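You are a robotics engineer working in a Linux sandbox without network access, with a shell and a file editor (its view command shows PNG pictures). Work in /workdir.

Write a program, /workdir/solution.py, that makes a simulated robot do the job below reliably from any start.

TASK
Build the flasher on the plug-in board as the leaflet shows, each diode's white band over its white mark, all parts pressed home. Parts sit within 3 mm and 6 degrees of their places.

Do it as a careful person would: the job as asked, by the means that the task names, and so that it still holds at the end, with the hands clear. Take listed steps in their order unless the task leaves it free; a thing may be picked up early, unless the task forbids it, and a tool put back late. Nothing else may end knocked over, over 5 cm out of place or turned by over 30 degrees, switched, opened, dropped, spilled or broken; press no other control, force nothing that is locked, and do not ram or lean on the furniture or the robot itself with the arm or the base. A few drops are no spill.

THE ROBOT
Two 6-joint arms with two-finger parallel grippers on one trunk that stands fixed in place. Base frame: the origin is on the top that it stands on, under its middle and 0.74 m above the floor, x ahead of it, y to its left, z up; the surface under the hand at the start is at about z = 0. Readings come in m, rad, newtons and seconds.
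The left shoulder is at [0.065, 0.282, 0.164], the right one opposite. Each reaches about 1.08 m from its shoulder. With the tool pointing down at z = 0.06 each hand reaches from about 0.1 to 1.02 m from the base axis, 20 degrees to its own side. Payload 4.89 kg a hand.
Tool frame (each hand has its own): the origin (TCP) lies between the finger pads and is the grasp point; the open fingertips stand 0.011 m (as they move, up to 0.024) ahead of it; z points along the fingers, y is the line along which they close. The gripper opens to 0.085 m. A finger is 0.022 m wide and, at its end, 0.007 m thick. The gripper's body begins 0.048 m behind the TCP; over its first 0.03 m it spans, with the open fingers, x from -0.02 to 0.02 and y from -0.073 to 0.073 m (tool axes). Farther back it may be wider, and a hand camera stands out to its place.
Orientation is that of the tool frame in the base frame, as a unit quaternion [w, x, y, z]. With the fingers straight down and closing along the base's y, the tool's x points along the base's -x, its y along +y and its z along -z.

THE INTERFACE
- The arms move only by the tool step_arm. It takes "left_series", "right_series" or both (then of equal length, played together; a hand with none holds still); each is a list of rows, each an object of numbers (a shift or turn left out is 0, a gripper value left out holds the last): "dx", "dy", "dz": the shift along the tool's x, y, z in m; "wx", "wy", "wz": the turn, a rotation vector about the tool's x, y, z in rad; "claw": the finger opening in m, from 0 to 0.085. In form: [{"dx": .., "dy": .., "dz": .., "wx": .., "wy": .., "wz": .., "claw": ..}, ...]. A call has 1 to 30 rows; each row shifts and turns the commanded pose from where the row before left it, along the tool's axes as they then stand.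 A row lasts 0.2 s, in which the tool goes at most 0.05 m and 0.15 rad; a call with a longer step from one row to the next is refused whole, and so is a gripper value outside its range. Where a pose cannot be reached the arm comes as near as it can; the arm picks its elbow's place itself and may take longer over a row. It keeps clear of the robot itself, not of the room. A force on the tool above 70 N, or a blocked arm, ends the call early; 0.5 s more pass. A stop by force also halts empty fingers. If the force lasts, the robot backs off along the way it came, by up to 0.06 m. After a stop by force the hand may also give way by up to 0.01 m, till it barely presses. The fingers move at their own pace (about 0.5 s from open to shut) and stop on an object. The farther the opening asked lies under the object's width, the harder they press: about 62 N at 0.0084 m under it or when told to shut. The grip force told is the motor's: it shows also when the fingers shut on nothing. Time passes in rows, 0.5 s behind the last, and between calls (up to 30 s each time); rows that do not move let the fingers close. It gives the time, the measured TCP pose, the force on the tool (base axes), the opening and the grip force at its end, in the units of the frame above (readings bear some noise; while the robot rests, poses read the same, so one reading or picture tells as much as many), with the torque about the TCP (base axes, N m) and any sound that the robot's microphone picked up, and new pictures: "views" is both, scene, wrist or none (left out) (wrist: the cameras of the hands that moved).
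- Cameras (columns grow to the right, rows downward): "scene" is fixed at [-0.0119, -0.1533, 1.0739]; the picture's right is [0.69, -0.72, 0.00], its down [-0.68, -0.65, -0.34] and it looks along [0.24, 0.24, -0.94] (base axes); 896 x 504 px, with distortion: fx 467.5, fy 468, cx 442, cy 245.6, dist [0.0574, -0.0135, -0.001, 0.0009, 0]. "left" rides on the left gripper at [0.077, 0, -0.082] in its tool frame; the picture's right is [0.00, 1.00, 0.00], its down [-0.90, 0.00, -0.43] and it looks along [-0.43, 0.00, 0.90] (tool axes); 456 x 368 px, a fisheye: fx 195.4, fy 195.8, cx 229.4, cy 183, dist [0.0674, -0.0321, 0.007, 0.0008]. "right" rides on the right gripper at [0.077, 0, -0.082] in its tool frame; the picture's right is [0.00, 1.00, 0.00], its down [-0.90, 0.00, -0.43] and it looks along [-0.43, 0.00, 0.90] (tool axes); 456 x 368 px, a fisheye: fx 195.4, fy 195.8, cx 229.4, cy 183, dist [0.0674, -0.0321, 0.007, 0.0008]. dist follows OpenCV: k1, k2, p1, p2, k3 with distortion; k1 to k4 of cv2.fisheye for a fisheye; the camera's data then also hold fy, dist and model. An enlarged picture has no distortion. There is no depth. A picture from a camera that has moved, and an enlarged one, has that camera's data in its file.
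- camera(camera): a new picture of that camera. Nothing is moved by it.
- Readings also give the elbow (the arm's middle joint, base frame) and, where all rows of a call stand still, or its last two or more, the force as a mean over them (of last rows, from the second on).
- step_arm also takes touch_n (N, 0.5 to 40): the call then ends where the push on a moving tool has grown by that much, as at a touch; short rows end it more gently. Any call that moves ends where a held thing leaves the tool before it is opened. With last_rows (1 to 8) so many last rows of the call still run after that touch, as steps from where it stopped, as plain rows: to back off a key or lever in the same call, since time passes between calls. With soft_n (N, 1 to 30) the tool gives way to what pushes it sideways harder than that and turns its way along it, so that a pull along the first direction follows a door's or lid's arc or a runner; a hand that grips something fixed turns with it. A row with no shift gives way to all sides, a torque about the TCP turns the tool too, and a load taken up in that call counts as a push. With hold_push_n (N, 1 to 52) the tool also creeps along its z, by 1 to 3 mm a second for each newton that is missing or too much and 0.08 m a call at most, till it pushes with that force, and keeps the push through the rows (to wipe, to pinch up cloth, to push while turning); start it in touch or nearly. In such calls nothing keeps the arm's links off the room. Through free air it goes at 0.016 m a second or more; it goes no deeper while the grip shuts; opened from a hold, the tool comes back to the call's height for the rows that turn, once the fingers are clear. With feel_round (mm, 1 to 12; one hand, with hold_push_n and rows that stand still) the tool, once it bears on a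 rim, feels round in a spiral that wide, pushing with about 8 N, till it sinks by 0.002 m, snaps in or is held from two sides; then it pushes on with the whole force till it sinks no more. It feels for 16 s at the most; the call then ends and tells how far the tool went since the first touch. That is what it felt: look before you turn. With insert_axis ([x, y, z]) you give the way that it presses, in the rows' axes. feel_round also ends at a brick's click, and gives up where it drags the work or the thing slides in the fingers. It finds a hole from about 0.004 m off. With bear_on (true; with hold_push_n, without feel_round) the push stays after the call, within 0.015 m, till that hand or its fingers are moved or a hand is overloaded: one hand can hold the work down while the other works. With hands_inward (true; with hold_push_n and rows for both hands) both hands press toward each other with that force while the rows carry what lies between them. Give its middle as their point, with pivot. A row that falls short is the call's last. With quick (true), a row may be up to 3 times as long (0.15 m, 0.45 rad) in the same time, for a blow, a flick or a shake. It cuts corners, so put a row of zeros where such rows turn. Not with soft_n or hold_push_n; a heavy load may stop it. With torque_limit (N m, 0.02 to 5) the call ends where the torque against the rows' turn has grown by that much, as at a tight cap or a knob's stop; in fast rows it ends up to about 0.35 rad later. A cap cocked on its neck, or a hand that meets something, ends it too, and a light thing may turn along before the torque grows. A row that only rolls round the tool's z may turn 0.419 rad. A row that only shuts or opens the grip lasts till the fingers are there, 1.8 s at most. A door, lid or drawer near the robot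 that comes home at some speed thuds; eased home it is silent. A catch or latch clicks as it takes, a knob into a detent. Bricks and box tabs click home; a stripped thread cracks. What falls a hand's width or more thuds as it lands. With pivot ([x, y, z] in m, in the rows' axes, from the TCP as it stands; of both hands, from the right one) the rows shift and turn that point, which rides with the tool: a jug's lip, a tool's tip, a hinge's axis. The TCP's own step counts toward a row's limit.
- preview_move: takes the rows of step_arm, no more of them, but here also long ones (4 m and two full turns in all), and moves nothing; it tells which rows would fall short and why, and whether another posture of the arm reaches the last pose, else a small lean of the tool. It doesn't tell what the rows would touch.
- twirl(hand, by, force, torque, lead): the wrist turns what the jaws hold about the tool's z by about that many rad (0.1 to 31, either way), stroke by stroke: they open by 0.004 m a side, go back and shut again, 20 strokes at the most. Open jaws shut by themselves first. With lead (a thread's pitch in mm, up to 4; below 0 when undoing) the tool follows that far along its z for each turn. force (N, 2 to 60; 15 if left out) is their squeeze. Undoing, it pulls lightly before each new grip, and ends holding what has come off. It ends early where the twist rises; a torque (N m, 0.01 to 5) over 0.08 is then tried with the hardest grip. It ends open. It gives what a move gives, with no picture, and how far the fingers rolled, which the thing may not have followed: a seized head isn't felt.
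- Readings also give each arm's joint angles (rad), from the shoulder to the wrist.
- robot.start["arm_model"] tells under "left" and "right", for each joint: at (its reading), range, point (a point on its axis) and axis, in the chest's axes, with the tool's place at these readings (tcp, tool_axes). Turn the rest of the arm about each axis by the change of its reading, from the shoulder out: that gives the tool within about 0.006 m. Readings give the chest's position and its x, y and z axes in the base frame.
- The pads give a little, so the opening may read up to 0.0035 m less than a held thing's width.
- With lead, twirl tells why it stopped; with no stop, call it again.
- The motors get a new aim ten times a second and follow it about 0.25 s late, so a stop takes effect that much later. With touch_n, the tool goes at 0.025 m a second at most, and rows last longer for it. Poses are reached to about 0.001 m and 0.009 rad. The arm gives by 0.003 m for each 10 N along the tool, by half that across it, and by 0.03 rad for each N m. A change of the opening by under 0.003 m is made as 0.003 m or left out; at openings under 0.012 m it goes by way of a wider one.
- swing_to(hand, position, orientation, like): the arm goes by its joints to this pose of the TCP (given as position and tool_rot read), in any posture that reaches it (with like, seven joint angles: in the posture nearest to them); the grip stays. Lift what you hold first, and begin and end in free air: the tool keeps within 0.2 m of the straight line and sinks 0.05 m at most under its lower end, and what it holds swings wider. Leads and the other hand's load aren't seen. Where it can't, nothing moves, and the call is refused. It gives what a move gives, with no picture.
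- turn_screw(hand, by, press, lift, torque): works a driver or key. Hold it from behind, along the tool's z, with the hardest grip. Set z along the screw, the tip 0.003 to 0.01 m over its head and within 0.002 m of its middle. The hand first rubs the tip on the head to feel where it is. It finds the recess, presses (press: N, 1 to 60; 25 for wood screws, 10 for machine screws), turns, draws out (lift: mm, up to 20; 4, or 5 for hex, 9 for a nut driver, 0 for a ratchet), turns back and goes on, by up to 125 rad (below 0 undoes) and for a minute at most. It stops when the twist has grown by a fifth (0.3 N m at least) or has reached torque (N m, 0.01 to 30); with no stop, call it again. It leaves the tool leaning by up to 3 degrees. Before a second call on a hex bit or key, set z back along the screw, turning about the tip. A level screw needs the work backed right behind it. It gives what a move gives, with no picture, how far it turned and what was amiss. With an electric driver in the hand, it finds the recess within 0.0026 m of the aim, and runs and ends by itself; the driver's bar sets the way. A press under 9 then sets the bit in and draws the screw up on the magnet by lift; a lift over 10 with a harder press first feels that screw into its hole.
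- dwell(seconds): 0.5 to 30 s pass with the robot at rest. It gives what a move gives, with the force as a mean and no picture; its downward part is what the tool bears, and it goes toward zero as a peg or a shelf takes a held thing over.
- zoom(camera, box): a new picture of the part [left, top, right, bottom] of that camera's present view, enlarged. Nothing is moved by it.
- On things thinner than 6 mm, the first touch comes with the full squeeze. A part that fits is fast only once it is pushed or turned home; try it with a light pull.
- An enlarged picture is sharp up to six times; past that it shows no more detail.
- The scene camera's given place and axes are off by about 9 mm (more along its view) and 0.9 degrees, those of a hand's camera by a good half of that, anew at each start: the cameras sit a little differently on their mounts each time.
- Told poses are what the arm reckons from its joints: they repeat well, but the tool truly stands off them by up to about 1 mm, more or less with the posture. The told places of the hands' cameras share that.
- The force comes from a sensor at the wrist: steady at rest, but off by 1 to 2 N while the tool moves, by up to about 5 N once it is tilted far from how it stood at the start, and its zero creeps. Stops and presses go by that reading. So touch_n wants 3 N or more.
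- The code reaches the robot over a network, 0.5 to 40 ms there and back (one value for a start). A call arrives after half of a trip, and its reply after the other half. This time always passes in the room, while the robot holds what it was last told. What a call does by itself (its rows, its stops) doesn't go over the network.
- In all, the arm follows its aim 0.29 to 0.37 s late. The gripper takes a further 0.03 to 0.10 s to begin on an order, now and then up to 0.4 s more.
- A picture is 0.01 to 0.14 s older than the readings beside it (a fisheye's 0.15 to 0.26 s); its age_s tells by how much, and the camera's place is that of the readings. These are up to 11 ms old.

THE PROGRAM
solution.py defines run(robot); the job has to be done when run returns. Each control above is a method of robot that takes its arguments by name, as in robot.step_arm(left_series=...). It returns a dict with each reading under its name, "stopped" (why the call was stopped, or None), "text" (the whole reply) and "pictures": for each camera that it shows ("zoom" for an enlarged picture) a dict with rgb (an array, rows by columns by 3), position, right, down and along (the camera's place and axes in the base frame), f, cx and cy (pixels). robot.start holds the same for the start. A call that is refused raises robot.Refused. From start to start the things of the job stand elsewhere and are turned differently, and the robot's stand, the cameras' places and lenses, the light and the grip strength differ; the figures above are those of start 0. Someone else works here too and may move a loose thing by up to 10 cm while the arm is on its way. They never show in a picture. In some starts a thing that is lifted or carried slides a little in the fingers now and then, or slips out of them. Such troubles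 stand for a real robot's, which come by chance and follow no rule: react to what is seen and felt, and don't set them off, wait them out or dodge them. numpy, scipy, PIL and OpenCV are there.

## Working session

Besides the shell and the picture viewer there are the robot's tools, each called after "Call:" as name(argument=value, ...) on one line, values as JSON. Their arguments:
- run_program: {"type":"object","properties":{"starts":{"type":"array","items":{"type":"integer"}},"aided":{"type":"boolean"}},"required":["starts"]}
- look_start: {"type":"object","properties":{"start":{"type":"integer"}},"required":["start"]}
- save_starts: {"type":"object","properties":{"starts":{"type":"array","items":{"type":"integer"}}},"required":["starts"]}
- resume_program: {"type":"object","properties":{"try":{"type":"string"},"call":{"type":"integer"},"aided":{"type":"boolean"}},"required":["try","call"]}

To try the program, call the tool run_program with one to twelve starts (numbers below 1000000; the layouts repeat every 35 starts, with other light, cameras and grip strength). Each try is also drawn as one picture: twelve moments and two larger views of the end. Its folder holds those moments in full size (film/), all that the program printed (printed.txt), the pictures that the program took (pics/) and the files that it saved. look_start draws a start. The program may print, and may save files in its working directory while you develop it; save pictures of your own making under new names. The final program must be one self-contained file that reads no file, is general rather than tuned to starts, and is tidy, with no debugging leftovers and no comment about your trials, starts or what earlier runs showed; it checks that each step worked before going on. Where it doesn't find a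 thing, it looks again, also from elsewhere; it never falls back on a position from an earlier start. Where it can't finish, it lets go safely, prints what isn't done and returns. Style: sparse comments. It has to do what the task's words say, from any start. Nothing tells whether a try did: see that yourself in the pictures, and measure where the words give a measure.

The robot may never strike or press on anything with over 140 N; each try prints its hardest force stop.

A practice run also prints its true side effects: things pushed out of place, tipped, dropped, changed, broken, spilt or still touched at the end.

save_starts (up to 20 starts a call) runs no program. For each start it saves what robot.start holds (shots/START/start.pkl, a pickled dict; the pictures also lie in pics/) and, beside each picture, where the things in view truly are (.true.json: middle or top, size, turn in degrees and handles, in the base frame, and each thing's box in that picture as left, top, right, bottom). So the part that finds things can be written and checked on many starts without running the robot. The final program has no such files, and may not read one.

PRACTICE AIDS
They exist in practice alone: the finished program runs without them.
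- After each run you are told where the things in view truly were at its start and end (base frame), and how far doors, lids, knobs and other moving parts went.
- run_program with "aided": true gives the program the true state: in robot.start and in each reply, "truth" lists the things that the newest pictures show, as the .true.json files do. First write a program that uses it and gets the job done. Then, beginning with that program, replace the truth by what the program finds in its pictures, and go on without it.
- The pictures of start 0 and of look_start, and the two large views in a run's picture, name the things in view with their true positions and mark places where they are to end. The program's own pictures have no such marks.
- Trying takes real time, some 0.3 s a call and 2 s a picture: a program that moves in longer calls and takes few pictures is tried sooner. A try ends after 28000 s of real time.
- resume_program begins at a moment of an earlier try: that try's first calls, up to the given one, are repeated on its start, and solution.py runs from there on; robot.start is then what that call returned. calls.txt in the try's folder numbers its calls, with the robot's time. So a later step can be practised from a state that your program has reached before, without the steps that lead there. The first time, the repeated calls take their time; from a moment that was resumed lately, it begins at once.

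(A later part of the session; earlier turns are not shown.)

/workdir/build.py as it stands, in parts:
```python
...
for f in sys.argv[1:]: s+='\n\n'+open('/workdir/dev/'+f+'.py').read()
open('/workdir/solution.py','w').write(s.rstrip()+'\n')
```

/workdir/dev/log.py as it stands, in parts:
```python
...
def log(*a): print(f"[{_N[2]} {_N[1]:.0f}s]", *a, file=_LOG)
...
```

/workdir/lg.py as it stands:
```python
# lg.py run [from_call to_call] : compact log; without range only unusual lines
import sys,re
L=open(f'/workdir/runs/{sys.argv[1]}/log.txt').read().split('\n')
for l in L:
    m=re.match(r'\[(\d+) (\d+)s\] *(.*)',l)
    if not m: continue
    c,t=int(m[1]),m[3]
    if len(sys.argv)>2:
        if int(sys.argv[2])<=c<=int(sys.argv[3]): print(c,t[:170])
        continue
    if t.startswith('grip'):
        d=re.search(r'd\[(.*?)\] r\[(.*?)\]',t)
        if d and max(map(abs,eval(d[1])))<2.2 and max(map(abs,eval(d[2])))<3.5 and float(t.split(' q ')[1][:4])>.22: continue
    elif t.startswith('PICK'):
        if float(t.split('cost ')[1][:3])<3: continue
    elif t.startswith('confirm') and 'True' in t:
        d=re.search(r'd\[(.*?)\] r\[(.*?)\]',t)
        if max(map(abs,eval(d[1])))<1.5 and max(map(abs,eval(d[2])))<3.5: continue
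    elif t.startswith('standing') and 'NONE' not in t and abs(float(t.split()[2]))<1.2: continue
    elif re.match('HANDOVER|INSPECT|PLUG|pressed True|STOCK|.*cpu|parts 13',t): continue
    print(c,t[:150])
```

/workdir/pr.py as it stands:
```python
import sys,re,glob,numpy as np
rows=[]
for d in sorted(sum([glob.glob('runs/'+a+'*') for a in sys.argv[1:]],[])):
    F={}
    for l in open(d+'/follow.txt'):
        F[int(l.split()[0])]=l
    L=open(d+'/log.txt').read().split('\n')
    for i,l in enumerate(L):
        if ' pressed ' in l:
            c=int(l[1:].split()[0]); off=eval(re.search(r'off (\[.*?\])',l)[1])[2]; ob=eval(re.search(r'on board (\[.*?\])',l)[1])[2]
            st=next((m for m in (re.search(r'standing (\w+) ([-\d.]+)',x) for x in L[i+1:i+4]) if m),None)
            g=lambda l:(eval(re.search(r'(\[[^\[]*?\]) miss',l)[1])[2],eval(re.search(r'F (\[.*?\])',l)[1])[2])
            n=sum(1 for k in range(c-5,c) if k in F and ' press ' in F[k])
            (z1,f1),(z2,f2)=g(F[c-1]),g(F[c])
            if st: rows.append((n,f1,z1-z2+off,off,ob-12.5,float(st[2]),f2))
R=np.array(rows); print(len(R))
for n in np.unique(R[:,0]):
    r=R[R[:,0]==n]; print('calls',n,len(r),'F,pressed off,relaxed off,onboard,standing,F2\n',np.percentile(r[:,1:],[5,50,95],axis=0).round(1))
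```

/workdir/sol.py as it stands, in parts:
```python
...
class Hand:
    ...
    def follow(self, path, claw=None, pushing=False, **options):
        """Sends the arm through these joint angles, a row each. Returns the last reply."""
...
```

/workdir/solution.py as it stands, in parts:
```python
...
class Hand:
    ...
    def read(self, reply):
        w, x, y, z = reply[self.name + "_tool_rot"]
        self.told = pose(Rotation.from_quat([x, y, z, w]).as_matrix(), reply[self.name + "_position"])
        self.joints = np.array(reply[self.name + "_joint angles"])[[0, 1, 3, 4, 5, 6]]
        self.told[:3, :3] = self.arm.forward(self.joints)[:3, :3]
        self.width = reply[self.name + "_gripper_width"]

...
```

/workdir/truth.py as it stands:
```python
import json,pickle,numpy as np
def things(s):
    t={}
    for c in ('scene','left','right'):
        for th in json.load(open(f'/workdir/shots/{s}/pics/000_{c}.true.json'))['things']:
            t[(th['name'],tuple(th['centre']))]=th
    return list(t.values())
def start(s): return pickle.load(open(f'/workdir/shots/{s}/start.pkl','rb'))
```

```bash
cd /workdir; n=$(grep -m1 "PICK green" runs/027_start51/log.txt | cut -d' ' -f1 | tr -d '['); echo first $n; python3 lg.py 027_start51 $n $((n+75)) | cut -c1-210 | head -50; awk -v n=$n '$1>=n && $1<=n+40' runs/027_start51/follow.txt | cut -c1-170
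```

```text
first 284
284 standing black 0.2 [153, 154]
284 PICK green left y cost 4.6 tilt 0 open 32 [272.3, 1.7, 34.5] up [-0.  0.  1.] lead 5
287 confirm green True views [155] d[-0.2, -0.1, -0.0] r[0.0, -0.0, -0.1] lead 10 
291 step_arm {'left_series': 6} stopped in row 5 (left hand): the held thing left the tool; the commanded pose is now the measured one []
291 fetch raised Slip [272.2, 1.8, 94.2]
291 REFRESH [272.2, 1.8, 94.2] 0.16
298 parts 13
298 PICK green right y cost 4.7 tilt 0 open 32 [272.3, 2.0, 34.3] up [ 0. -0.  1.] lead 7
302 confirm green True views [159] d[-0.6, 0.1, 0.1] r[0.0, -0.0, -0.4] lead 11 
306 step_arm {'right_series': 7} stopped in row 6 (right hand): the held thing left the tool; the commanded pose is now the measured one []
306 fetch raised Slip [272.6, 0.9, 95.6]
306 REFRESH [272.6, 0.9, 95.6] 0.16
312 parts 13
312 PICK green right y cost 5.0 tilt 0 open 32 [272.4, 1.6, 34.4] up [ 0. -0.  1.] lead 6
315 confirm green True views [163] d[0.5, 0.6, 0.1] r[0.0, -0.0, 0.3] lead 10 
319 step_arm {'right_series': 6} stopped in row 4 (right hand): the force on the tool passed its limit at 81 N (the readings are from after the stop); the commanded pose is n
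319 LAY right
320 step_arm {'right_series': 9} stopped in row 3 (right hand): the force on the tool passed its limit at 93 N (the readings are from after the stop); the commanded pose is n
320 carry_on raised Setback the right arm was stopped
320 LAY right
321 step_arm {'right_series': 12} stopped in row 4 (right hand): the held thing left the tool; the commanded pose is now the measured one []
321 carry_on raised Slip [318.9, -65.5, 73.7]
321 REFRESH [318.9, -65.5, 73.7] 0.16
327 parts 13
327 PICK green left y cost 5.2 tilt 30 open 32 [272.3, 1.4, 34.5] up [-0.  0.  1.] lead 7
330 confirm green True views [167] d[-0.3, -0.3, 0.0] r[0.0, -0.0, -0.2] lead 6 
334 step_arm {'left_series': 6} stopped in row 4 (left hand): the force on the tool passed its limit at 70 N (the readings are from after the stop); the commanded pose is now
334 LAY left
335 step_arm {'left_series': 10} stopped in row 4 (left hand): the force on the tool passed its limit at 85 N (the readings are from after the stop); the commanded pose is no
335 carry_on raised Setback the left arm was stopped
335 LAY left
336 step_arm {'left_series': 11} stopped in row 4 (left hand): the force on the tool passed its limit at 86 N (the readings are from after the stop); the commanded pose is no
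336 carry_on raised Setback the left arm was stopped
336 LAY left
337 step_arm {'left_series': 8} stopped in row 3 (left hand): the held thing left the tool; the commanded pose is now the measured one []
337 carry_on raised Slip [303.0, -94.8, 74.7]
337 REFRESH [303.0, -94.8, 74.7] 0.16
343 parts 13
343 PICK green left y cost 5.5 tilt 30 open 32 [272.1, 1.8, 34.6] up [ 0. -0.  1.] lead 6
345 confirm green True views [171] d[-2.2, -0.3, -0.1] r[0.0, 0.0, 0.2] lead 12 
349 step_arm {'left_series': 6} stopped in row 5 (left hand): the force on the tool passed its limit at 83 N (the readings are from after the stop); the commanded pose is now
349 LAY left
350 step_arm {'left_series': 15} stopped in row 4 (left hand): the held thing left the tool; the commanded pose is now the measured one []
350 carry_on raised Slip [278.1, -4.6, 120.7]
350 REFRESH [278.1, -4.6, 120.7] 0.16
357 parts 13
357 PICK green right y cost 5.6 tilt 30 open 32 [272.4, 1.9, 34.5] up [-0. -0.  1.] lead 7
285 369.7 r make_way 25  [436.2, -559.4, 420.5] miss [1.7, 0.7, 0.8] 0.26 F [0.3, 0.1, 0.8] w 45.5
286 372.2 l go 9  [272.9, 1.6, 113.8] miss [-0.3, -0.1, 0.4] 0.13 F [0.1, 0.6, 0.0] w 31.5
288 373.4 l pick_up 2  [274.1, 1.9, 98.5] miss [0.7, 0.2, 0.1] 0.2 F [-0.6, 0.2, -0.3] w 31.5
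289 376.0 l creep 4 {'touch_n': 6} [273.6, 1.1, 53.7] miss [0.1, -0.5, 0.4] 0.21 F [-0.4, 0.6, -0.1] w 31.5
291 378.4 l pick_up 6  [273.3, 1.3, 113.6] miss [-0.1, -0.4, 0.2] 0.32 F [-0.3, 0.7, -0.3] w 0.0
292 380.6 l go 8  [225.4, -10.9, 317.9] miss [-0.1, 0.3, 0.2] 0.28 F [-0.2, -0.3, -0.5] w 0.0
294 383.8 l go 12  [450.2, 38.2, 184.5] miss [0.0, 0.6, -0.5] 0.27 F [-1.0, 1.2, 1.2] w 0.0
296 389.1 r make_way 23  [-261.9, -656.0, 419.2] miss [0.4, 0.6, -0.5] 0.07 F [0.2, 0.0, 0.6] w 45.5
297 392.6 l go 14  [271.5, -194.6, 167.8] miss [0.1, -0.4, 0.5] 0.18 F [-1.2, 0.1, -0.7] w 0.0
299 399.9 l make_way 29  [433.9, 561.7, 419.9] miss [-0.3, 0.8, -0.9] 0.43 F [-0.5, 0.5, -0.1] w 0.0
301 411.1 r go 48  [275.0, 1.0, 111.1] miss [3.1, -0.7, -1.1] 0.51 F [0.3, 0.2, 1.1] w 31.5
303 412.2 r pick_up 2  [272.8, 0.9, 97.3] miss [0.5, -0.3, 0.1] 0.26 F [0.2, 0.0, 1.0] w 31.5
304 414.9 r creep 4 {'touch_n': 6} [272.7, 0.9, 52.2] miss [0.4, -0.3, -0.1] 0.21 F [0.2, -0.3, 1.2] w 31.5
306 417.5 r pick_up 7  [272.4, 0.8, 112.5] miss [0.1, -0.4, 0.3] 0.14 F [0.4, -0.2, 0.3] w 0.0
307 419.8 r go 8  [236.9, -30.6, 315.3] miss [-0.3, -0.4, 0.3] 0.27 F [0.7, 0.1, -0.1] w 0.0
309 423.5 r go 15  [412.1, -66.0, 205.6] miss [-0.3, 0.1, 0.3] 0.2 F [-2.0, 0.0, 0.6] w 0.0
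311 426.2 r go 10  [302.1, 90.8, 241.3] miss [-0.0, -0.2, -0.2] 0.24 F [1.2, 0.2, 1.2] w 0.0
314 434.5 r go 32  [273.0, 1.5, 112.3] miss [1.0, 0.3, 0.1] 0.21 F [0.6, 0.5, 0.9] w 31.8
316 435.8 r pick_up 2  [270.8, 1.0, 97.2] miss [-0.5, -0.1, -0.1] 0.08 F [0.4, 0.1, 1.0] w 31.8
317 438.4 r creep 4 {'touch_n': 6} [270.9, 1.4, 52.4] miss [-0.4, 0.3, 0.1] 0.08 F [0.4, 0.3, 0.7] w 31.8
319 440.9 r pick_up 6  [272.6, 1.8, 59.2] miss [1.3, 0.7, -53.1] 0.77 F [-2.8, 2.0, 0.1] w 17.8
320 441.9 r go 9  [276.0, -2.3, 63.7] miss [22.6, 157.5, -61.9] 23.2 F [4.9, -1.9, -0.8] w 17.8
321 443.4 r go 12  [318.0, -65.4, 91.0] miss [-35.9, 94.4, -34.6] 30.77 F [0.0, 0.8, 0.1] w 0.0
322 445.7 r go 8  [221.2, -45.3, 239.1] miss [0.7, 0.0, 0.1] 0.2 F [0.4, 0.0, 0.0] w 0.0
324 448.9 r go 12  [436.8, -72.2, 229.7] miss [-0.4, 0.3, -0.2] 0.39 F [-2.0, 0.2, 0.3] w 0.0
```

```bash
cd /workdir; python3 pr.py 027; python3 - <<'E'
from truth import things
import numpy as np
for s in range(35):
    for t in things(s):
        if any(t['name'].endswith(n) for n in ('plug','transistor','capacitor','diode','resistor')) and t['centre'][2]>0.0195: print(s,t['name'],np.round(t['centre'],3),t['tilt'])
print([t for t in things(16) if 'green' in t['name']])
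E
```

```text
112
calls 2.0 107 F,pressed off,relaxed off,onboard,standing,F2
 [[29.5  0.   0.   0.  -0.2 -0.8]
 [40.2  0.6  0.6  0.6  0.4  2. ]
 [47.7  1.3  1.3  1.3  1.2  6.8]]
calls 3.0 4 F,pressed off,relaxed off,onboard,standing,F2
 [[36.1 -0.4 -0.4 -0.4  0.   3. ]
 [42.6  0.1  0.1  0.1  0.5  4.2]
 [52.7  0.6  0.6  0.6  1.2  5.1]]
calls 4.0 1 F,pressed off,relaxed off,onboard,standing,F2
 [[55.4 -1.6 -1.6 -1.6  0.5  3.8]
 [55.4 -1.6 -1.6 -1.6  0.5  3.8]
 [55.4 -1.6 -1.6 -1.6  0.5  3.8]]
0 beige resistor [ 0.313 -0.171  0.021] 0
5 green diode [ 0.397 -0.185  0.021] 0
6 blue resistor [0.509 0.186 0.021] 180
16 green diode [0.273 0.002 0.028] 0
18 black transistor [ 0.347 -0.339  0.026] 0
20 orange capacitor [0.196 0.159 0.021] 0
30 red diode [0.28  0.166 0.021] 0
31 blue resistor [ 0.331 -0.17   0.026] 0
[{'name': 'green diode', 'centre': [0.273, 0.002, 0.028], 'size': [0.018, 0.038, 0.042], 'yaw': 47.0, 'tilt': 0, 'foot_top_z': [0.007, 0.05], 'box': [184, -2, 216, 30]}]
```

```bash
cd /workdir; for r in 027_start51 027_start86; do echo $r; grep "PICK green" runs/$r/log.txt | awk '{print $1,$5,$6,$10,$13,$14,$15}' | tr '\n' ';' | cut -c1-2200; echo; done; sed -n 288,292p runs/027_start51/calls.txt
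```

```text
027_start51
[284 left y 0 [272.3, 1.7, 34.5];[298 right y 0 [272.3, 2.0, 34.3];[312 right y 0 [272.4, 1.6, 34.4];[327 left y 30 [272.3, 1.4, 34.5];[343 left y 30 [272.1, 1.8, 34.6];[357 right y 30 [272.4, 1.9, 34.5];[382 right x 43 [291.5, 37.0, 119.8];[390 right y 30 [271.9, 1.5, 37.6];[403 right y 29 [272.0, 1.4, 38.4];[415 left x 44 [272.5, 1.9, 37.9];[429 left rough 0 [272.1, 1.4, 37.7];[441 right y 31 [271.9, 1.4, 38.2];[456 left x 44 [272.7, 1.9, 38.2];[471 left rough 0 [272.1, 1.8, 38.6];[483 right rough 0 [271.8, 1.4, 38.5];[497 right x 45 [272.4, 1.5, 39.0];[799 left rough 0 [272.4, 1.6, 41.3];[811 left rough 0 [272.5, 1.6, 41.0];[823 right rough 0 [272.5, 1.8, 41.3];[838 right rough 0 [272.5, 1.3, 41.5];[850 left rough 0 [272.7, 1.2, 41.4];[864 right rough 0 [272.3, 1.5, 41.1];[878 left rough 0 [272.6, 1.3, 41.6];[891 left rough 0 [272.2, 1.5, 41.7];[903 right rough 0 [272.3, 1.4, 41.6];[916 right rough 0 [272.7, 1.1, 42.0];[928 left x 47 [272.8, 1.3, 41.9];[943 left x 1 [272.3, 1.7, 42.2];

027_start86
[280 left y 0 [272.6, 2.2, 34.3];[295 right y 0 [272.6, 2.2, 34.3];[309 right y 0 [272.7, 1.9, 34.3];[322 left y 30 [272.4, 2.1, 34.4];[334 right y 30 [272.4, 2.4, 34.3];[350 left y 30 [272.7, 2.3, 34.3];[368 right y 30 [272.5, 2.3, 36.7];[382 left x 44 [272.8, 2.4, 37.5];[396 right y 30 [272.4, 2.1, 37.4];[410 right y 30 [272.3, 2.1, 37.8];[426 left rough 0 [272.5, 1.8, 38.0];[438 left rough 0 [272.4, 2.4, 38.0];[450 right rough 0 [272.6, 2.5, 37.8];[463 left rough 0 [272.8, 2.3, 38.6];[478 left rough 0 [272.6, 2.5, 38.2];[490 right x 46 [272.4, 2.1, 38.2];[506 right rough 0 [272.9, 2.4, 38.7];[518 left x 47 [272.4, 2.3, 39.0];[535 right rough 0 [272.7, 2.7, 39.1];[548 left rough 0 [272.7, 2.6, 40.0];[563 right rough 0 [272.7, 2.0, 39.5];[575 left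 rough 0 [272.7, 2.2, 39.8];[588 right rough 0 [272.4, 2.5, 39.8];[604 left x 15 [272.6, 1.9, 40.6];[617 right rough 0 [272.4, 2.3, 40.3];[632 left rough 0 [272.9, 2.7, 40.4];[646 right rough 0 [272.5, 2.1, 40.7];[661 left rough 0 [272.3, 2.0, 40.9];[677 right rough 0 [272.5, 2.2, 40.5];[691 left x 46 [272.3, 2.2, 41.3];[705 right x 15 [272.5, 2.3, 40.7];[719 left x 16 [272.7, 2.1, 41.3];[731 right x 44 [272.4, 2.1, 41.4];[743 left x 15 [272.5, 1.9, 41.5];[758 left x 43 [272.3, 1.8, 41.6];[947 right x 15 [272.6, 2.4, 43.6];[959 right y 45 [272.7, 2.3, 43.4];

288 373.4 s step_arm
289 376.0 s step_arm
290 377.1 s step_arm
291 378.4 s step_arm
292 380.6 s step_arm
```

```bash
cd /workdir; cat > xp.py <<'E'
import numpy as np
def run(robot):
    def go(tag, rows, **o):
        r = robot.step_arm(left_series=rows, **o)
        print(f"{tag:10s} t{r['time_s']:.0f}", np.round(np.array(r["left_position"]) * 1e3, 1), "F", np.round(r["left_force"], 0), "T", np.round(r["left_wrist_torque"], 2), "w", round(r["left_gripper_width"] * 1e3, 1), (r["stopped"] or "")[:60], [l for l in r["text"].split("\n") if "heard" in l] or "")
        return r
    def truth():
        r = robot.camera(camera="left")
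        print("   truth", [(x["centre"], x["yaw"], x["tilt"]) for x in r.get("truth", []) if "green" in x["name"]])
    still = [{"dz": 0.0}]
#BODY
E
mk(){ python3 - "$1" <<'E'
import sys,textwrap
open('/workdir/solution.py','w').write(open('/workdir/xp.py').read().replace('#BODY',textwrap.indent(sys.argv[1],'    ')))
E
}; declare -f mk > mk.sh; mk '
go("start", still); truth()
for k in range(4): go("pull", [{"dz": -0.002}] * 2 + still * 3)
truth()
for k in range(3): go("wait", still * 30)
truth()
for a in (0.05, -0.1, 0.1, -0.1, 0.05): go("twist", [{"wz": a / 3}] * 3 + still * 3)
truth()
for a in (0.05, -0.1, 0.1, -0.1, 0.05): go("rock y", [{"wy": a / 3}] * 3 + still * 3, pivot=[0, 0, 0.035])
truth()
for a in (0.05, -0.1, 0.1, -0.1, 0.05): go("rock x", [{"wx": a / 3}] * 3 + still * 3, pivot=[0, 0, 0.035])
truth()
'
```

```text
(no output)
```

Call:
resume_program(try="027_start51", call=290, aided=true)

```text
start 51: the program ran to its end; ended at 432 s after 29 calls; force stops 0; side effects: fl green led0 is still touched; picture: runs/028_start51/film.png
truly, at the start (base frame, m): white link plug middle [0.234, 0.471, 0.009], turned -8.0 degrees; beige resistor middle [0.5, 0.308, 0.009], turned 46.0 degrees; red diode middle [0.107, 0.224, 0.009], turned 23.0 degrees; orange capacitor middle [0.351, 0.454, 0.009], turned -28.0 degrees; blue resistor middle [0.521, 0.455, 0.009], turned 56.0 degrees; white link plug middle [0.426, 0.25, 0.009], turned 106.0 degrees; black transistor middle [0.309, 0.524, 0.015], turned 120.0 degrees; orange capacitor middle [0.143, 0.079, 0.009], turned 162.0 degrees; blue resistor middle [0.186, -0.03, 0.009], turned 21.0 degrees; green diode middle [0.273, 0.002, 0.028], turned 47.0 degrees; white link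 plug middle [0.407, -0.078, 0.009], turned -124.0 degrees; beige resistor middle [0.485, 0.075, 0.009], turned 63.0 degrees; black transistor middle [0.492, -0.07, 0.015], turned 65.0 degrees; flasher leaflet middle [0.634, 0.024, 0.133], turned -88.0 degrees; parts holder middle [0.33, -0.16, 0.01], turned -90.0 degrees; parts holder middle [0.33, 0.34, 0.01], turned -90.0 degrees
truly, at the end (base frame, m): white link plug middle [0.284, 0.09, 0.028], turned -90.0 degrees; red diode middle [0.107, 0.224, 0.009], turned 23.0 degrees; orange capacitor middle [0.351, 0.454, 0.009], turned -28.0 degrees; white link plug middle [0.234, 0.138, 0.028], turned 90.0 degrees; black transistor middle [0.309, 0.524, 0.015], turned 120.0 degrees; orange capacitor middle [0.143, 0.079, 0.009], turned 162.0 degrees; blue resistor middle [0.186, -0.03, 0.009], turned 21.0 degrees; green diode middle [0.273, 0.002, 0.033], turned 47.0 degrees; white link plug middle [0.234, 0.042, 0.028], turned -90.0 degrees; beige resistor middle [0.485, 0.075, 0.009], turned 63.0 degrees; black transistor middle [0.268, 0.196, 0.028], turned -90.0 degrees; parts holder middle [0.33, -0.16, 0.01], turned -90.0 degrees; parts holder middle [0.33, 0.34, 0.01], turned -90.0 degrees; flasher leaflet middle [0.634, 0.024, 0.133], turned -88.0 degrees; horseshoe core middle [0.43, -0.595, 0.036], turned -86.0 degrees; red coil middle [0.332, -0.62, 0.024], turned -96.0 degrees
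start      t378 [273.7   1.3  53.8] F [0. 1. 0.] T [-0.25  0.15  0.32] w 17.8  
   truth [([0.273, 0.002, 0.028], 47.0, 0)]
pull       t380 [273.7   1.1  55.3] F [ 1. -0. -7.] T [ 0.02  0.13 -0.03] w 17.8  
pull       t381 [273.7   1.   58.5] F [ 1. -1. -9.] T [0.03 0.18 0.46] w 17.8  
pull       t383 [273.9   0.8  62.9] F [-1.  0. -6.] T [0.02 0.17 0.34] w 17.8  
pull       t384 [273.9   0.9  67. ] F [ 1. -1. -8.] T [0.1  0.27 0.27] w 17.8  
   truth [([0.273, 0.002, 0.029], 48.0, 0)]
wait       t391 [273.2   1.5  67.7] F [-3.  1. -5.] T [ 0.02  0.41 -0.17] w 17.8  
wait       t398 [273.3   1.5  67.6] F [-2.  1. -2.] T [-0.04 -0.12  0.02] w 17.8  
wait       t404 [273.1   1.2  68.6] F [-2.  0. -3.] T [ 0.08 -0.09 -0.29] w 18.5  
   truth [([0.273, 0.002, 0.031], 47.0, 0)]
twist      t406 [272.8   1.5  68.6] F [-3. -0. -5.] T [-0.19 -0.34  0.68] w 18.9  
twist      t408 [272.9   1.4  68.7] F [-0.  1. -3.] T [ 0.29  0.1  -0.56] w 18.5  
twist      t410 [272.8   1.5  68.8] F [-6.  4. -1.] T [-0.16 -0.24  0.7 ] w 18.5  
twist      t412 [273.4   1.   69. ] F [-1.  2. -2.] T [ 0.41  0.09 -0.64] w 18.5  
twist      t414 [273.2   1.4  69. ] F [-2.  2. -2.] T [ 0.21 -0.07 -0.09] w 17.8  
   truth [([0.273, 0.002, 0.032], 47.0, 0)]
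rock y     t416 [274.2   0.5  68.8] F [-2.  2. -2.] T [ 0.28 -0.01  0.17] w 17.8  
rock y     t417 [272.2   2.2  68.5] F [-1. -1. -5.] T [ 0.11 -0.07 -0.25] w 17.8  
rock y     t419 [274.    0.6  69. ] F [-3.  2. -0.] T [ 0.14 -0.08 -0.26] w 17.8  
rock y     t421 [272.    2.4  68.6] F [-1.  0. -4.] T [ 0.18 -0.05  0.08] w 18.5  
rock y     t423 [273.    1.5  69.5] F [-4.  2.  1.] T [ 0.2  -0.06 -0.59] w 17.8  
   truth [([0.273, 0.002, 0.032], 47.0, 0)]
rock x     t425 [273.6   2.4  68.9] F [-6. -1. -1.] T [ 0.17 -0.18 -0.37] w 18.5  
rock x     t427 [272.5   0.6  69.2] F [ 2.  3. -3.] T [ 0.17 -0.01  0.05] w 18.5  
rock x     t428 [273.4   2.4  68.7] F [-5. -0. -2.] T [ 0.28 -0.15  0.06] w 18.5  
rock x     t430 [272.7   0.5  69. ] F [0. 3. 0.] T [ 0.17  0.01 -0.31] w 18.5  
rock x     t432 [273.1   1.7  68.9] F [-2.  2. -1.] T [ 0.25 -0.04 -0.1 ] w 18.5  
   truth [([0.273, 0.002, 0.033], 47.0, 0)]
```

```bash
cd /workdir; source mk.sh; mk '
z0 = go("start", still)["left_position"][2]
for cycle in range(7):
    for k in range(3): r = go("pull", [{"dz": -0.00013}] * 30)
    truth()
    r = robot.step_arm(left_series=[{"claw": 0.03}])
    go("down", [{"dz": 0.0117 / 2}] * 2 + still)
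    go("shut", [{"claw": 0.0}])
truth()
'
```

```text
(no output)
```

Call:
resume_program(try="027_start51", call=290, aided=true)

```text
start 51: the program ran to its end; ended at 548 s after 51 calls; force stops 0; side effects: fl green led0 is still touched; picture: runs/029_start51/film.png
truly, at the start (base frame, m): white link plug middle [0.234, 0.471, 0.009], turned -8.0 degrees; beige resistor middle [0.5, 0.308, 0.009], turned 46.0 degrees; red diode middle [0.107, 0.224, 0.009], turned 23.0 degrees; orange capacitor middle [0.351, 0.454, 0.009], turned -28.0 degrees; blue resistor middle [0.521, 0.455, 0.009], turned 56.0 degrees; white link plug middle [0.426, 0.25, 0.009], turned 106.0 degrees; black transistor middle [0.309, 0.524, 0.015], turned 120.0 degrees; orange capacitor middle [0.143, 0.079, 0.009], turned 162.0 degrees; blue resistor middle [0.186, -0.03, 0.009], turned 21.0 degrees; green diode middle [0.273, 0.002, 0.028], turned 47.0 degrees; white link plug middle [0.407, -0.078, 0.009], turned -124.0 degrees; beige resistor middle [0.485, 0.075, 0.009], turned 63.0 degrees; black transistor middle [0.492, -0.07, 0.015], turned 65.0 degrees; flasher leaflet middle [0.634, 0.024, 0.133], turned -88.0 degrees; parts holder middle [0.33, -0.16, 0.01], turned -90.0 degrees; parts holder middle [0.33, 0.34, 0.01], turned -90.0 degrees
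truly, at the end (base frame, m): white link plug middle [0.284, 0.09, 0.028], turned -90.0 degrees; red diode middle [0.107, 0.224, 0.009], turned 23.0 degrees; orange capacitor middle [0.351, 0.454, 0.009], turned -28.0 degrees; white link plug middle [0.234, 0.138, 0.028], turned 90.0 degrees; orange capacitor middle [0.143, 0.079, 0.009], turned 162.0 degrees; blue resistor middle [0.186, -0.03, 0.009], turned 21.0 degrees; green diode middle [0.273, 0.002, 0.037], turned 47.0 degrees; white link plug middle [0.234, 0.042, 0.028], turned -90.0 degrees; beige resistor middle [0.485, 0.075, 0.009], turned 63.0 degrees; black transistor middle [0.268, 0.196, 0.028], turned -90.0 degrees; parts holder middle [0.33, -0.16, 0.01], turned -90.0 degrees; parts holder middle [0.33, 0.34, 0.01], turned -90.0 degrees; flasher leaflet middle [0.634, 0.024, 0.133], turned -88.0 degrees; horseshoe core middle [0.43, -0.595, 0.036], turned -86.0 degrees; red coil middle [0.332, -0.62, 0.024], turned -96.0 degrees; thumb nut middle [0.305, -0.53, 0.007], turned -90.0 degrees
0, 0)]
down       t425 [273.9   1.1  48.3] F [-0.  0.  0.] T [-0.03 -0.02  0.01] w 30.4  
shut       t426 [273.5   1.4  47.8] F [0. 2. 0.] T [-0.09  0.07  0.29] w 17.8  
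pull       t433 [274.1   0.6  49.3] F [ 2. -1. -4.] T [-0.11  0.07  0.32] w 17.8  
pull       t439 [273.9   0.7  51.9] F [ 0. -3. -6.] T [ 0.08 -0.27 -0.18] w 17.8  
pull       t446 [273.7   0.8  54.8] F [ 1. -1. -4.] T [ 0.04 -0.23 -0.13] w 17.8  
   truth [([0.273, 0.002, 0.033], 47.0, 0)]
down       t449 [273.8   0.8  46.1] F [-0.  1.  3.] T [-0.07 -0.02 -0.02] w 30.4  
shut       t450 [273.9   0.7  47. ] F [ 0. -1.  4.] T [ 0.16 -0.57 -0.2 ] w 17.8  
pull       t457 [273.8   0.7  47. ] F [-2. -1. -2.] T [ 0.17 -0.59 -0.18] w 17.8  
pull       t463 [274.1   0.7  49.2] F [ 2. -3. -8.] T [ 0.03 -0.39 -0.14] w 17.8  
pull       t470 [273.9   0.8  52.2] F [ 1. -1. -4.] T [-0.01 -0.23  0.07] w 17.8  
   truth [([0.273, 0.002, 0.034], 47.0, 0)]
down       t473 [273.8   0.9  46.2] F [-2.  3. 11.] T [0.06 0.08 0.02] w 30.4  
shut       t475 [274.    0.6  46.9] F [-2.  2. 14.] T [ 0.12 -0.19 -0.15] w 17.8  
pull       t482 [274.1   0.5  46.9] F [ 0. -1.  4.] T [ 0.03 -0.27 -0.21] w 17.8  
pull       t488 [273.6   1.2  47.2] F [-0.  2. -4.] T [-0.27  0.16  0.43] w 17.8  
pull       t495 [273.5   1.   49.6] F [ 0. -3. -6.] T [ 0.1  -0.42 -0.24] w 17.8  
   truth [([0.273, 0.002, 0.035], 47.0, 0)]
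down       t498 [273.3   1.3  46.2] F [-4.  4. 17.] T [ 0.04 -0.09  0.  ] w 30.1  
shut       t499 [273.7   1.1  46.8] F [-4.  3. 20.] T [ 0.07 -0.26 -0.19] w 17.8  
pull       t506 [274.3   0.4  47.1] F [-1.  1. 14.] T [-0.14  0.09  0.09] w 17.8  
pull       t512 [274.    0.7  47.1] F [1. 1. 6.] T [-0.06 -0.16  0.09] w 17.8  
pull       t519 [273.4   1.2  46.9] F [-2.  1. -2.] T [-0.1  -0.18  0.03] w 17.8  
   truth [([0.273, 0.002, 0.036], 47.0, 0)]
down       t522 [273.7   1.1  46. ] F [-5.  5. 24.] T [0.11 0.14 0.  ] w 30.4  
shut       t523 [274.    0.7  46.9] F [-4.  6. 28.] T [-0.03  0.01  0.04] w 17.8  
pull       t530 [274.5   0.3  47. ] F [-4. -0. 19.] T [ 0.29 -0.42 -0.32] w 17.8  
pull       t536 [274.4   0.4  47. ] F [-1.  0. 11.] T [ 0.06 -0.13  0.03] w 17.8  
pull       t543 [273.9   0.8  47. ] F [ 1. -1.  2.] T [-0.19 -0.08  0.29] w 17.8  
   truth [([0.273, 0.002, 0.037], 47.0, 0)]
down       t546 [273.8   0.4  45.9] F [-5.  4. 32.] T [ 0.15 -0.04 -0.02] w 30.8  
shut       t548 [274.4   0.6  46.8] F [-7.  3. 34.] T [ 0.47 -0.41 -0.39] w 17.8  
   truth [([0.273, 0.002, 0.037], 47.0, 0)]
```

```bash
cd /workdir; source mk.sh; mk '
z0 = go("start", still)["left_position"][2]
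for cycle in range(9):
    for k in range(2): r = go("pull", [{"dz": -0.0002}] * 30)
    truth()
    r = robot.step_arm(left_series=[{"claw": 0.03}])
    r = robot.step_arm(left_series=still * 2)
    r = robot.step_arm(left_series=[{"dz": (r["left_position"][2] - z0) / 2}] * 2 + still)
    r = robot.step_arm(left_series=[{"claw": 0.0}])
truth()
'
```

```text
(no output)
```

Call:
resume_program(try="027_start51", call=290, aided=true)

```text
start 51: the program ran to its end; ended at 546 s after 65 calls; force stops 0; side effects: fl green led0 is still touched; picture: runs/030_start51/film.png
truly, at the start (base frame, m): white link plug middle [0.234, 0.471, 0.009], turned -8.0 degrees; beige resistor middle [0.5, 0.308, 0.009], turned 46.0 degrees; red diode middle [0.107, 0.224, 0.009], turned 23.0 degrees; orange capacitor middle [0.351, 0.454, 0.009], turned -28.0 degrees; blue resistor middle [0.521, 0.455, 0.009], turned 56.0 degrees; white link plug middle [0.426, 0.25, 0.009], turned 106.0 degrees; black transistor middle [0.309, 0.524, 0.015], turned 120.0 degrees; orange capacitor middle [0.143, 0.079, 0.009], turned 162.0 degrees; blue resistor middle [0.186, -0.03, 0.009], turned 21.0 degrees; green diode middle [0.273, 0.002, 0.028], turned 47.0 degrees; white link plug middle [0.407, -0.078, 0.009], turned -124.0 degrees; beige resistor middle [0.485, 0.075, 0.009], turned 63.0 degrees; black transistor middle [0.492, -0.07, 0.015], turned 65.0 degrees; flasher leaflet middle [0.634, 0.024, 0.133], turned -88.0 degrees; parts holder middle [0.33, -0.16, 0.01], turned -90.0 degrees; parts holder middle [0.33, 0.34, 0.01], turned -90.0 degrees
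truly, at the end (base frame, m): white link plug middle [0.284, 0.09, 0.028], turned -90.0 degrees; red diode middle [0.107, 0.224, 0.009], turned 23.0 degrees; orange capacitor middle [0.351, 0.454, 0.009], turned -28.0 degrees; white link plug middle [0.234, 0.138, 0.028], turned 90.0 degrees; orange capacitor middle [0.143, 0.079, 0.009], turned 162.0 degrees; blue resistor middle [0.186, -0.03, 0.009], turned 21.0 degrees; green diode middle [0.273, 0.002, 0.037], turned 47.0 degrees; white link plug middle [0.234, 0.042, 0.028], turned -90.0 degrees; beige resistor middle [0.485, 0.075, 0.009], turned 63.0 degrees; black transistor middle [0.268, 0.196, 0.028], turned -90.0 degrees; parts holder middle [0.33, -0.16, 0.01], turned -90.0 degrees; parts holder middle [0.33, 0.34, 0.01], turned -90.0 degrees; flasher leaflet middle [0.634, 0.024, 0.133], turned -88.0 degrees; horseshoe core middle [0.43, -0.595, 0.036], turned -86.0 degrees; red coil middle [0.332, -0.62, 0.024], turned -96.0 degrees; thumb nut middle [0.305, -0.53, 0.007], turned -90.0 degrees
start      t378 [273.7   1.3  53.8] F [0. 1. 0.] T [-0.25  0.15  0.32] w 17.8  
pull       t385 [273.6   1.5  57.5] F [ 0.  1. -6.] T [0.01 0.11 0.2 ] w 17.8  
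pull       t391 [273.1   1.4  62.9] F [ 0. -1. -8.] T [0.16 0.24 0.39] w 18.5  
   truth [([0.273, 0.002, 0.03], 48.0, 0)]
pull       t403 [273.3   1.5  61. ] F [-0. -0. -8.] T [0.12 0.2  0.2 ] w 17.8  
pull       t410 [273.5   0.8  67.2] F [ 1. -3. -8.] T [-0.01 -0.22 -0.51] w 18.5  
   truth [([0.273, 0.002, 0.031], 47.0, 0)]
pull       t422 [274.1   0.5  59.9] F [ 2. -1. -8.] T [ 0.1  -0.16  0.05] w 17.8  
pull       t428 [274.    0.5  65.7] F [  2.  -4. -10.] T [ 0.04 -0.27 -0.61] w 17.8  
   truth [([0.273, 0.002, 0.032], 47.0, 0)]
pull       t440 [273.8   0.8  59.8] F [ 4. -4. -9.] T [ 0.05 -0.02  0.03] w 17.8  
pull       t447 [273.7   1.   65.9] F [ 2. -1. -7.] T [0.15 0.02 0.13] w 18.5  
   truth [([0.273, 0.002, 0.033], 47.0, 0)]
pull       t459 [273.8   0.7  60.3] F [ 2. -2. -7.] T [ 0.03 -0.1   0.1 ] w 17.8  
pull       t465 [273.9   0.6  66.8] F [-0. -1. -6.] T [-0.01 -0.17 -0.23] w 17.8  
   truth [([0.273, 0.002, 0.034], 47.0, 0)]
pull       t477 [274.    0.5  59.5] F [ 1. -2. -6.] T [ 0.06 -0.19  0.  ] w 17.8  
pull       t484 [274.1   0.5  65.4] F [ 1. -1. -7.] T [ 0.13 -0.2   0.  ] w 18.5  
   truth [([0.273, 0.002, 0.034], 47.0, 0)]
pull       t496 [273.7   0.8  60.2] F [ 1. -2. -9.] T [ 0.04 -0.1   0.07] w 17.8  
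pull       t502 [273.7   0.9  66.2] F [ 2. -2. -9.] T [ 0.11 -0.11  0.02] w 17.8  
   truth [([0.273, 0.002, 0.035], 47.0, 0)]
pull       t515 [273.7   1.   59.8] F [ 3. -1. -8.] T [0.03 0.12 0.52] w 17.8  
pull       t521 [273.7   0.8  65.8] F [-0. -0. -6.] T [ 0.22 -0.07  0.18] w 17.8  
   truth [([0.273, 0.002, 0.036], 47.0, 0)]
pull       t534 [274.    0.5  60.7] F [ 2. -1. -8.] T [ 0.06 -0.09  0.27] w 17.8  
pull       t540 [273.7   0.9  66.4] F [ 2. -3. -9.] T [ 0.09 -0.18 -0.04] w 17.8  
   truth [([0.273, 0.002, 0.037], 47.0, 0)]
   truth [([0.273, 0.002, 0.037], 47.0, 0)]
```

```bash
cd /workdir; tail -2 runs/030_start51/calls.txt; source mk.sh; mk '
z0 = 0.058
for cycle in range(14):
    r = go("brisk" if cycle < 5 else "slow", [{"dz": -0.0008}] * 20 if cycle < 5 else [{"dz": -0.0002}] * 30)
    if cycle >= 5:
        r = go("slow", [{"dz": -0.0002}] * 30)
    t = robot.camera(camera="left")["truth"]
    z = [x["centre"] for x in t if "green" in x["name"]][0][2]
    print("     z", z)
    if z > 0.0445: break
    r = robot.step_arm(left_series=[{"claw": 0.03}])
    r = robot.step_arm(left_series=still * 2)
    r = robot.step_arm(left_series=[{"dz": (r["left_position"][2] - z0) / 2}] * 2 + still)
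    r = robot.step_arm(left_series=[{"claw": 0.0}])
go("up", [{"dz": -0.002}] * 10, touch_n=25)
truth()
'
```

```text
354 545.5 s step_arm
355 545.5 s camera
```

Call:
resume_program(try="030_start51", call=354, aided=true)

```text
start 51: the program ran to its end; ended at 741 s after 84 calls; force stops 0; side effects: fl green led0 is still touched; picture: runs/031_start51/film.png
truly, at the start (base frame, m): white link plug middle [0.234, 0.471, 0.009], turned -8.0 degrees; beige resistor middle [0.5, 0.308, 0.009], turned 46.0 degrees; red diode middle [0.107, 0.224, 0.009], turned 23.0 degrees; orange capacitor middle [0.351, 0.454, 0.009], turned -28.0 degrees; blue resistor middle [0.521, 0.455, 0.009], turned 56.0 degrees; white link plug middle [0.426, 0.25, 0.009], turned 106.0 degrees; black transistor middle [0.309, 0.524, 0.015], turned 120.0 degrees; orange capacitor middle [0.143, 0.079, 0.009], turned 162.0 degrees; blue resistor middle [0.186, -0.03, 0.009], turned 21.0 degrees; green diode middle [0.273, 0.002, 0.028], turned 47.0 degrees; white link plug middle [0.407, -0.078, 0.009], turned -124.0 degrees; beige resistor middle [0.485, 0.075, 0.009], turned 63.0 degrees; black transistor middle [0.492, -0.07, 0.015], turned 65.0 degrees; flasher leaflet middle [0.634, 0.024, 0.133], turned -88.0 degrees; parts holder middle [0.33, -0.16, 0.01], turned -90.0 degrees; parts holder middle [0.33, 0.34, 0.01], turned -90.0 degrees
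truly, at the end (base frame, m): white link plug middle [0.284, 0.09, 0.028], turned -90.0 degrees; beige resistor middle [0.5, 0.308, 0.009], turned 46.0 degrees; red diode middle [0.107, 0.224, 0.009], turned 23.0 degrees; orange capacitor middle [0.351, 0.454, 0.009], turned -28.0 degrees; white link plug middle [0.234, 0.138, 0.028], turned 90.0 degrees; black transistor middle [0.309, 0.524, 0.015], turned 120.0 degrees; orange capacitor middle [0.143, 0.079, 0.009], turned 162.0 degrees; blue resistor middle [0.186, -0.03, 0.009], turned 21.0 degrees; green diode middle [0.274, 0.001, 0.075], turned 47.0 degrees; white link plug middle [0.234, 0.042, 0.028], turned -90.0 degrees; beige resistor middle [0.485, 0.075, 0.009], turned 63.0 degrees; black transistor middle [0.268, 0.196, 0.028], turned -90.0 degrees; parts holder middle [0.33, -0.16, 0.01], turned -90.0 degrees; parts holder middle [0.33, 0.34, 0.01], turned -90.0 degrees; flasher leaflet middle [0.634, 0.024, 0.133], turned -88.0 degrees; horseshoe core middle [0.43, -0.595, 0.036], turned -86.0 degrees
brisk      t550 [2.747e+02 1.000e-01 6.650e+01] F [  6.  -7. -19.] T [-0.05 -0.26  0.04] w 17.8  
     z 0.037
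brisk      t560 [274.5   0.4  74.4] F [  5.  -8. -19.] T [ 0.09 -0.18 -0.14] w 17.8  
     z 0.037
brisk      t570 [ 2.747e+02 -1.000e-01  7.450e+01] F [  4.  -6. -18.] T [ 0.02 -0.29  0.06] w 17.8  
     z 0.038
brisk      t580 [274.5   0.   74.5] F [  3.  -7. -16.] T [-0.03 -0.28 -0.33] w 17.8  
     z 0.038
brisk      t591 [2.745e+02 1.000e-01 7.590e+01] F [  3.  -6. -16.] T [ 0.1  -0.32 -0.03] w 17.8  
     z 0.038
slow       t602 [273.5   1.   68.6] F [-1. -2. -7.] T [ 0.09 -0.21 -0.26] w 17.8  
slow       t609 [273.1   1.3  74.7] F [-2.  0. -6.] T [ 0.24 -0.12 -0.14] w 17.8  
     z 0.039
slow       t621 [273.5   1.   64. ] F [-0. -0. -6.] T [ 0.17 -0.18  0.17] w 17.8  
slow       t628 [273.7   0.7  70.2] F [ 1.  1. -9.] T [ 0.23 -0.08  0.37] w 17.8  
     z 0.039
slow       t639 [273.9   0.9  64.1] F [-0. -1. -6.] T [ 0.19 -0.2   0.16] w 17.8  
slow       t646 [273.7   1.   69.7] F [-1. -2. -6.] T [ 0.13 -0.2  -0.12] w 17.8  
     z 0.039
slow       t658 [273.8   0.7  65.1] F [ 1. -1. -7.] T [ 0.23 -0.14  0.15] w 17.8  
slow       t664 [273.8   0.7  70.8] F [-1. -2. -6.] T [ 0.25 -0.2  -0.19] w 17.8  
     z 0.04
slow       t676 [273.7   1.2  64.5] F [-1. -2. -6.] T [ 0.16 -0.29 -0.1 ] w 17.8  
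slow       t683 [273.8   0.7  70.6] F [-1. -3. -7.] T [ 0.03 -0.33 -0.36] w 17.8  
     z 0.04
slow       t695 [273.9   0.6  64.1] F [ 2. -3. -9.] T [ 0.14 -0.18  0.12] w 17.8  
slow       t702 [273.7   1.   69.4] F [ 1. -3. -9.] T [ 0.21 -0.15  0.17] w 17.8  
     z 0.04
slow       t714 [274.    0.6  65.2] F [-1. -3. -7.] T [ 0.12 -0.42 -0.32] w 17.8  
slow       t720 [274.2   0.7  70.8] F [ 1. -2. -9.] T [ 0.17 -0.18  0.09] w 17.8  
     z 0.04
slow       t732 [273.6   0.8  66.4] F [-1.  0. -0.] T [ 0.01 -0.13  0.04] w 17.8  
slow       t739 [273.8   0.9  72. ] F [-1.  0. -0.] T [-0.03 -0.13  0.05] w 17.8  
     z 0.055
up         t741 [273.5   1.2  92.7] F [-1. -0. -0.] T [ 0.06 -0.12  0.01] w 17.8  
   truth [([0.274, 0.001, 0.075], 47.0, 1)]
```

```bash
cd /workdir; for r in 027_start51 027_start86; do python3 - $r <<'E'
import sys,re
d='/workdir/runs/'+sys.argv[1]; F={int(l.split()[0]):l.split()[3] for l in open(d+'/follow.txt')}
print([(int(m[1]),F.get(int(m[1])),int(m[2])) for m in (re.match(r'\[(\d+) .*limit at (\d+) N',l) for l in open(d+'/log.txt')) if m])
E
done; grep -h "touch_n" runs/02[57]*/log.txt | cut -c1-330 | sed 's/^[^]]*]//' | sort | uniq -c | sort -rn | head -4; grep -v "heard\|REFRESH\|parts 1" runs/027_start86/log.txt | awk -F'[][ ]' '$2>=765 && $2<=830' | cut -c1-170 | head -40
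```

```text
[(319, 'pick_up', 81), (320, 'go', 93), (334, 'pick_up', 70), (335, 'go', 85), (336, 'go', 86), (349, 'pick_up', 83), (365, 'pick_up', 80), (366, 'go', 101), (367, 'go', 72), (368, 'go', 103), (369, 'go', 76), (396, 'pick_up', 100), (450, 'pick_up', 106), (464, 'pick_up', 92), (465, 'go', 107), (503, 'pick_up', 80), (504, 'go', 93), (541, 'plug_in', 74), (936, 'pick_up', 74), (949, 'pick_up', 83), (950, 'go', 80), (951, 'go', 85)]
[(343, 'pick_up', 85), (357, 'pick_up', 77), (360, 'go', 74), (389, 'pick_up', 80), (403, 'pick_up', 115), (512, 'pick_up', 94), (526, 'pick_up', 81), (528, 'go', 79), (595, 'pick_up', 71), (596, 'go', 82), (597, 'go', 110), (713, 'pick_up', 86), (750, 'pick_up', 85), (764, 'pick_up', 80), (797, 'plug_in', 119)]
      1      step_arm {'left_series': 4, 'touch_n': 6} None ["left hand out of reach, approached as far as the arm can: row 3 (row 3: the arm would meet the robot's body; short by 0.006 m and 0.0 rad)"]
      1      step_arm {'left_series': 4, 'touch_n': 6} None ["left hand out of reach, approached as far as the arm can: row 1 (row 1: the arm would meet the robot's body; short by 0.004 m and 0.0 rad)"]
      1      step_arm {'left_series': 3, 'touch_n': 6} None ["left hand out of reach, approached as far as the arm can: row 1 (row 1: the arm would meet the robot's body; short by 0.017 m and 0.0 rad)"]
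      1      step_arm {'left_series': 2, 'touch_n': 6} None ["left hand out of reach, approached as far as the arm can: row 1 (row 1: the arm would meet the robot's body; short by 0.005 m and 0.0 rad)"]
[765 1329s] carry_on raised Slip [304.9, -158.7, 98.8]
[772 1340s] PICK black left x cost 1.7 tilt 0 open 48 [313.2, 517.9, 15.0] up [-0. -1.  0.] lead 12
[775 1350s]   confirm black True views [292] d[0.0, 0.1, 0.0] r[-0.0, -0.3, -0.0] lead 22 
[779 1356s] HANDOVER from left
[783 1367s]   grip l view 294 q 0.48 lead 20 d[0.4, 0.2, -0.3] r[-1.9, -0.0, 0.1] at [0.6, -0.4, 16.7] other d[0.7, -0.0, 0.0]
[790 1375s]   grip r view 296 q 0.38 lead 23 d[-0.8, 0.7, 0.4] r[0.0, -0.6, -0.0] at [0.6, 0.7, 16.9] other d[-0.4, 0.5, -0.0]
[791 1382s] INSPECT
[794 1383s]   grip r view 298 q 0.37 lead 27 d[-1.2, -0.1, -0.5] r[0.3, 1.4, -0.1] at [1.7, 0.7, 17.4] other d[-0.2, 0.4, -0.1]
[795 1383s]   PLUG right ('black', -62, -94, 0) sockets [0.0, -0.2, 0.0] view 299
[797 1386s]     step_arm {'right_series': 3} stopped in row 3 (right hand): the force on the tool passed its limit at 119 N (the readings are from after the stop); the co
[800 1396s]     step_arm {'right_series': 5, 'hold_push_n': 12, 'feel_round': 4, 'insert_axis': 3} None []
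[801 1398s] carry_on raised Setback the pins missed their sockets
[802 1399s] INSPECT
[805 1401s]   grip r view 301 q 0.08 lead 0 NONE at [1.7, 0.7, 17.4] 
[805 1401s] carry_on raised Setback the part is hard to see in the fingers
[806 1403s] INSPECT
[809 1404s]   grip r view 303 q 0.07 lead 0 NONE at [1.7, 0.7, 17.4] 
[809 1404s] carry_on raised Setback the part is hard to see in the fingers
[811 1406s]   PLUG right ('black', -62, -94, 0) sockets [-0.4, -0.2, 0.0] view 304
[816 1427s]     step_arm {'right_series': 5, 'hold_push_n': 12, 'feel_round': 4, 'insert_axis': 3} None []
[817 1428s] carry_on raised Setback the pins missed their sockets
[817 1428s] STOCK
```

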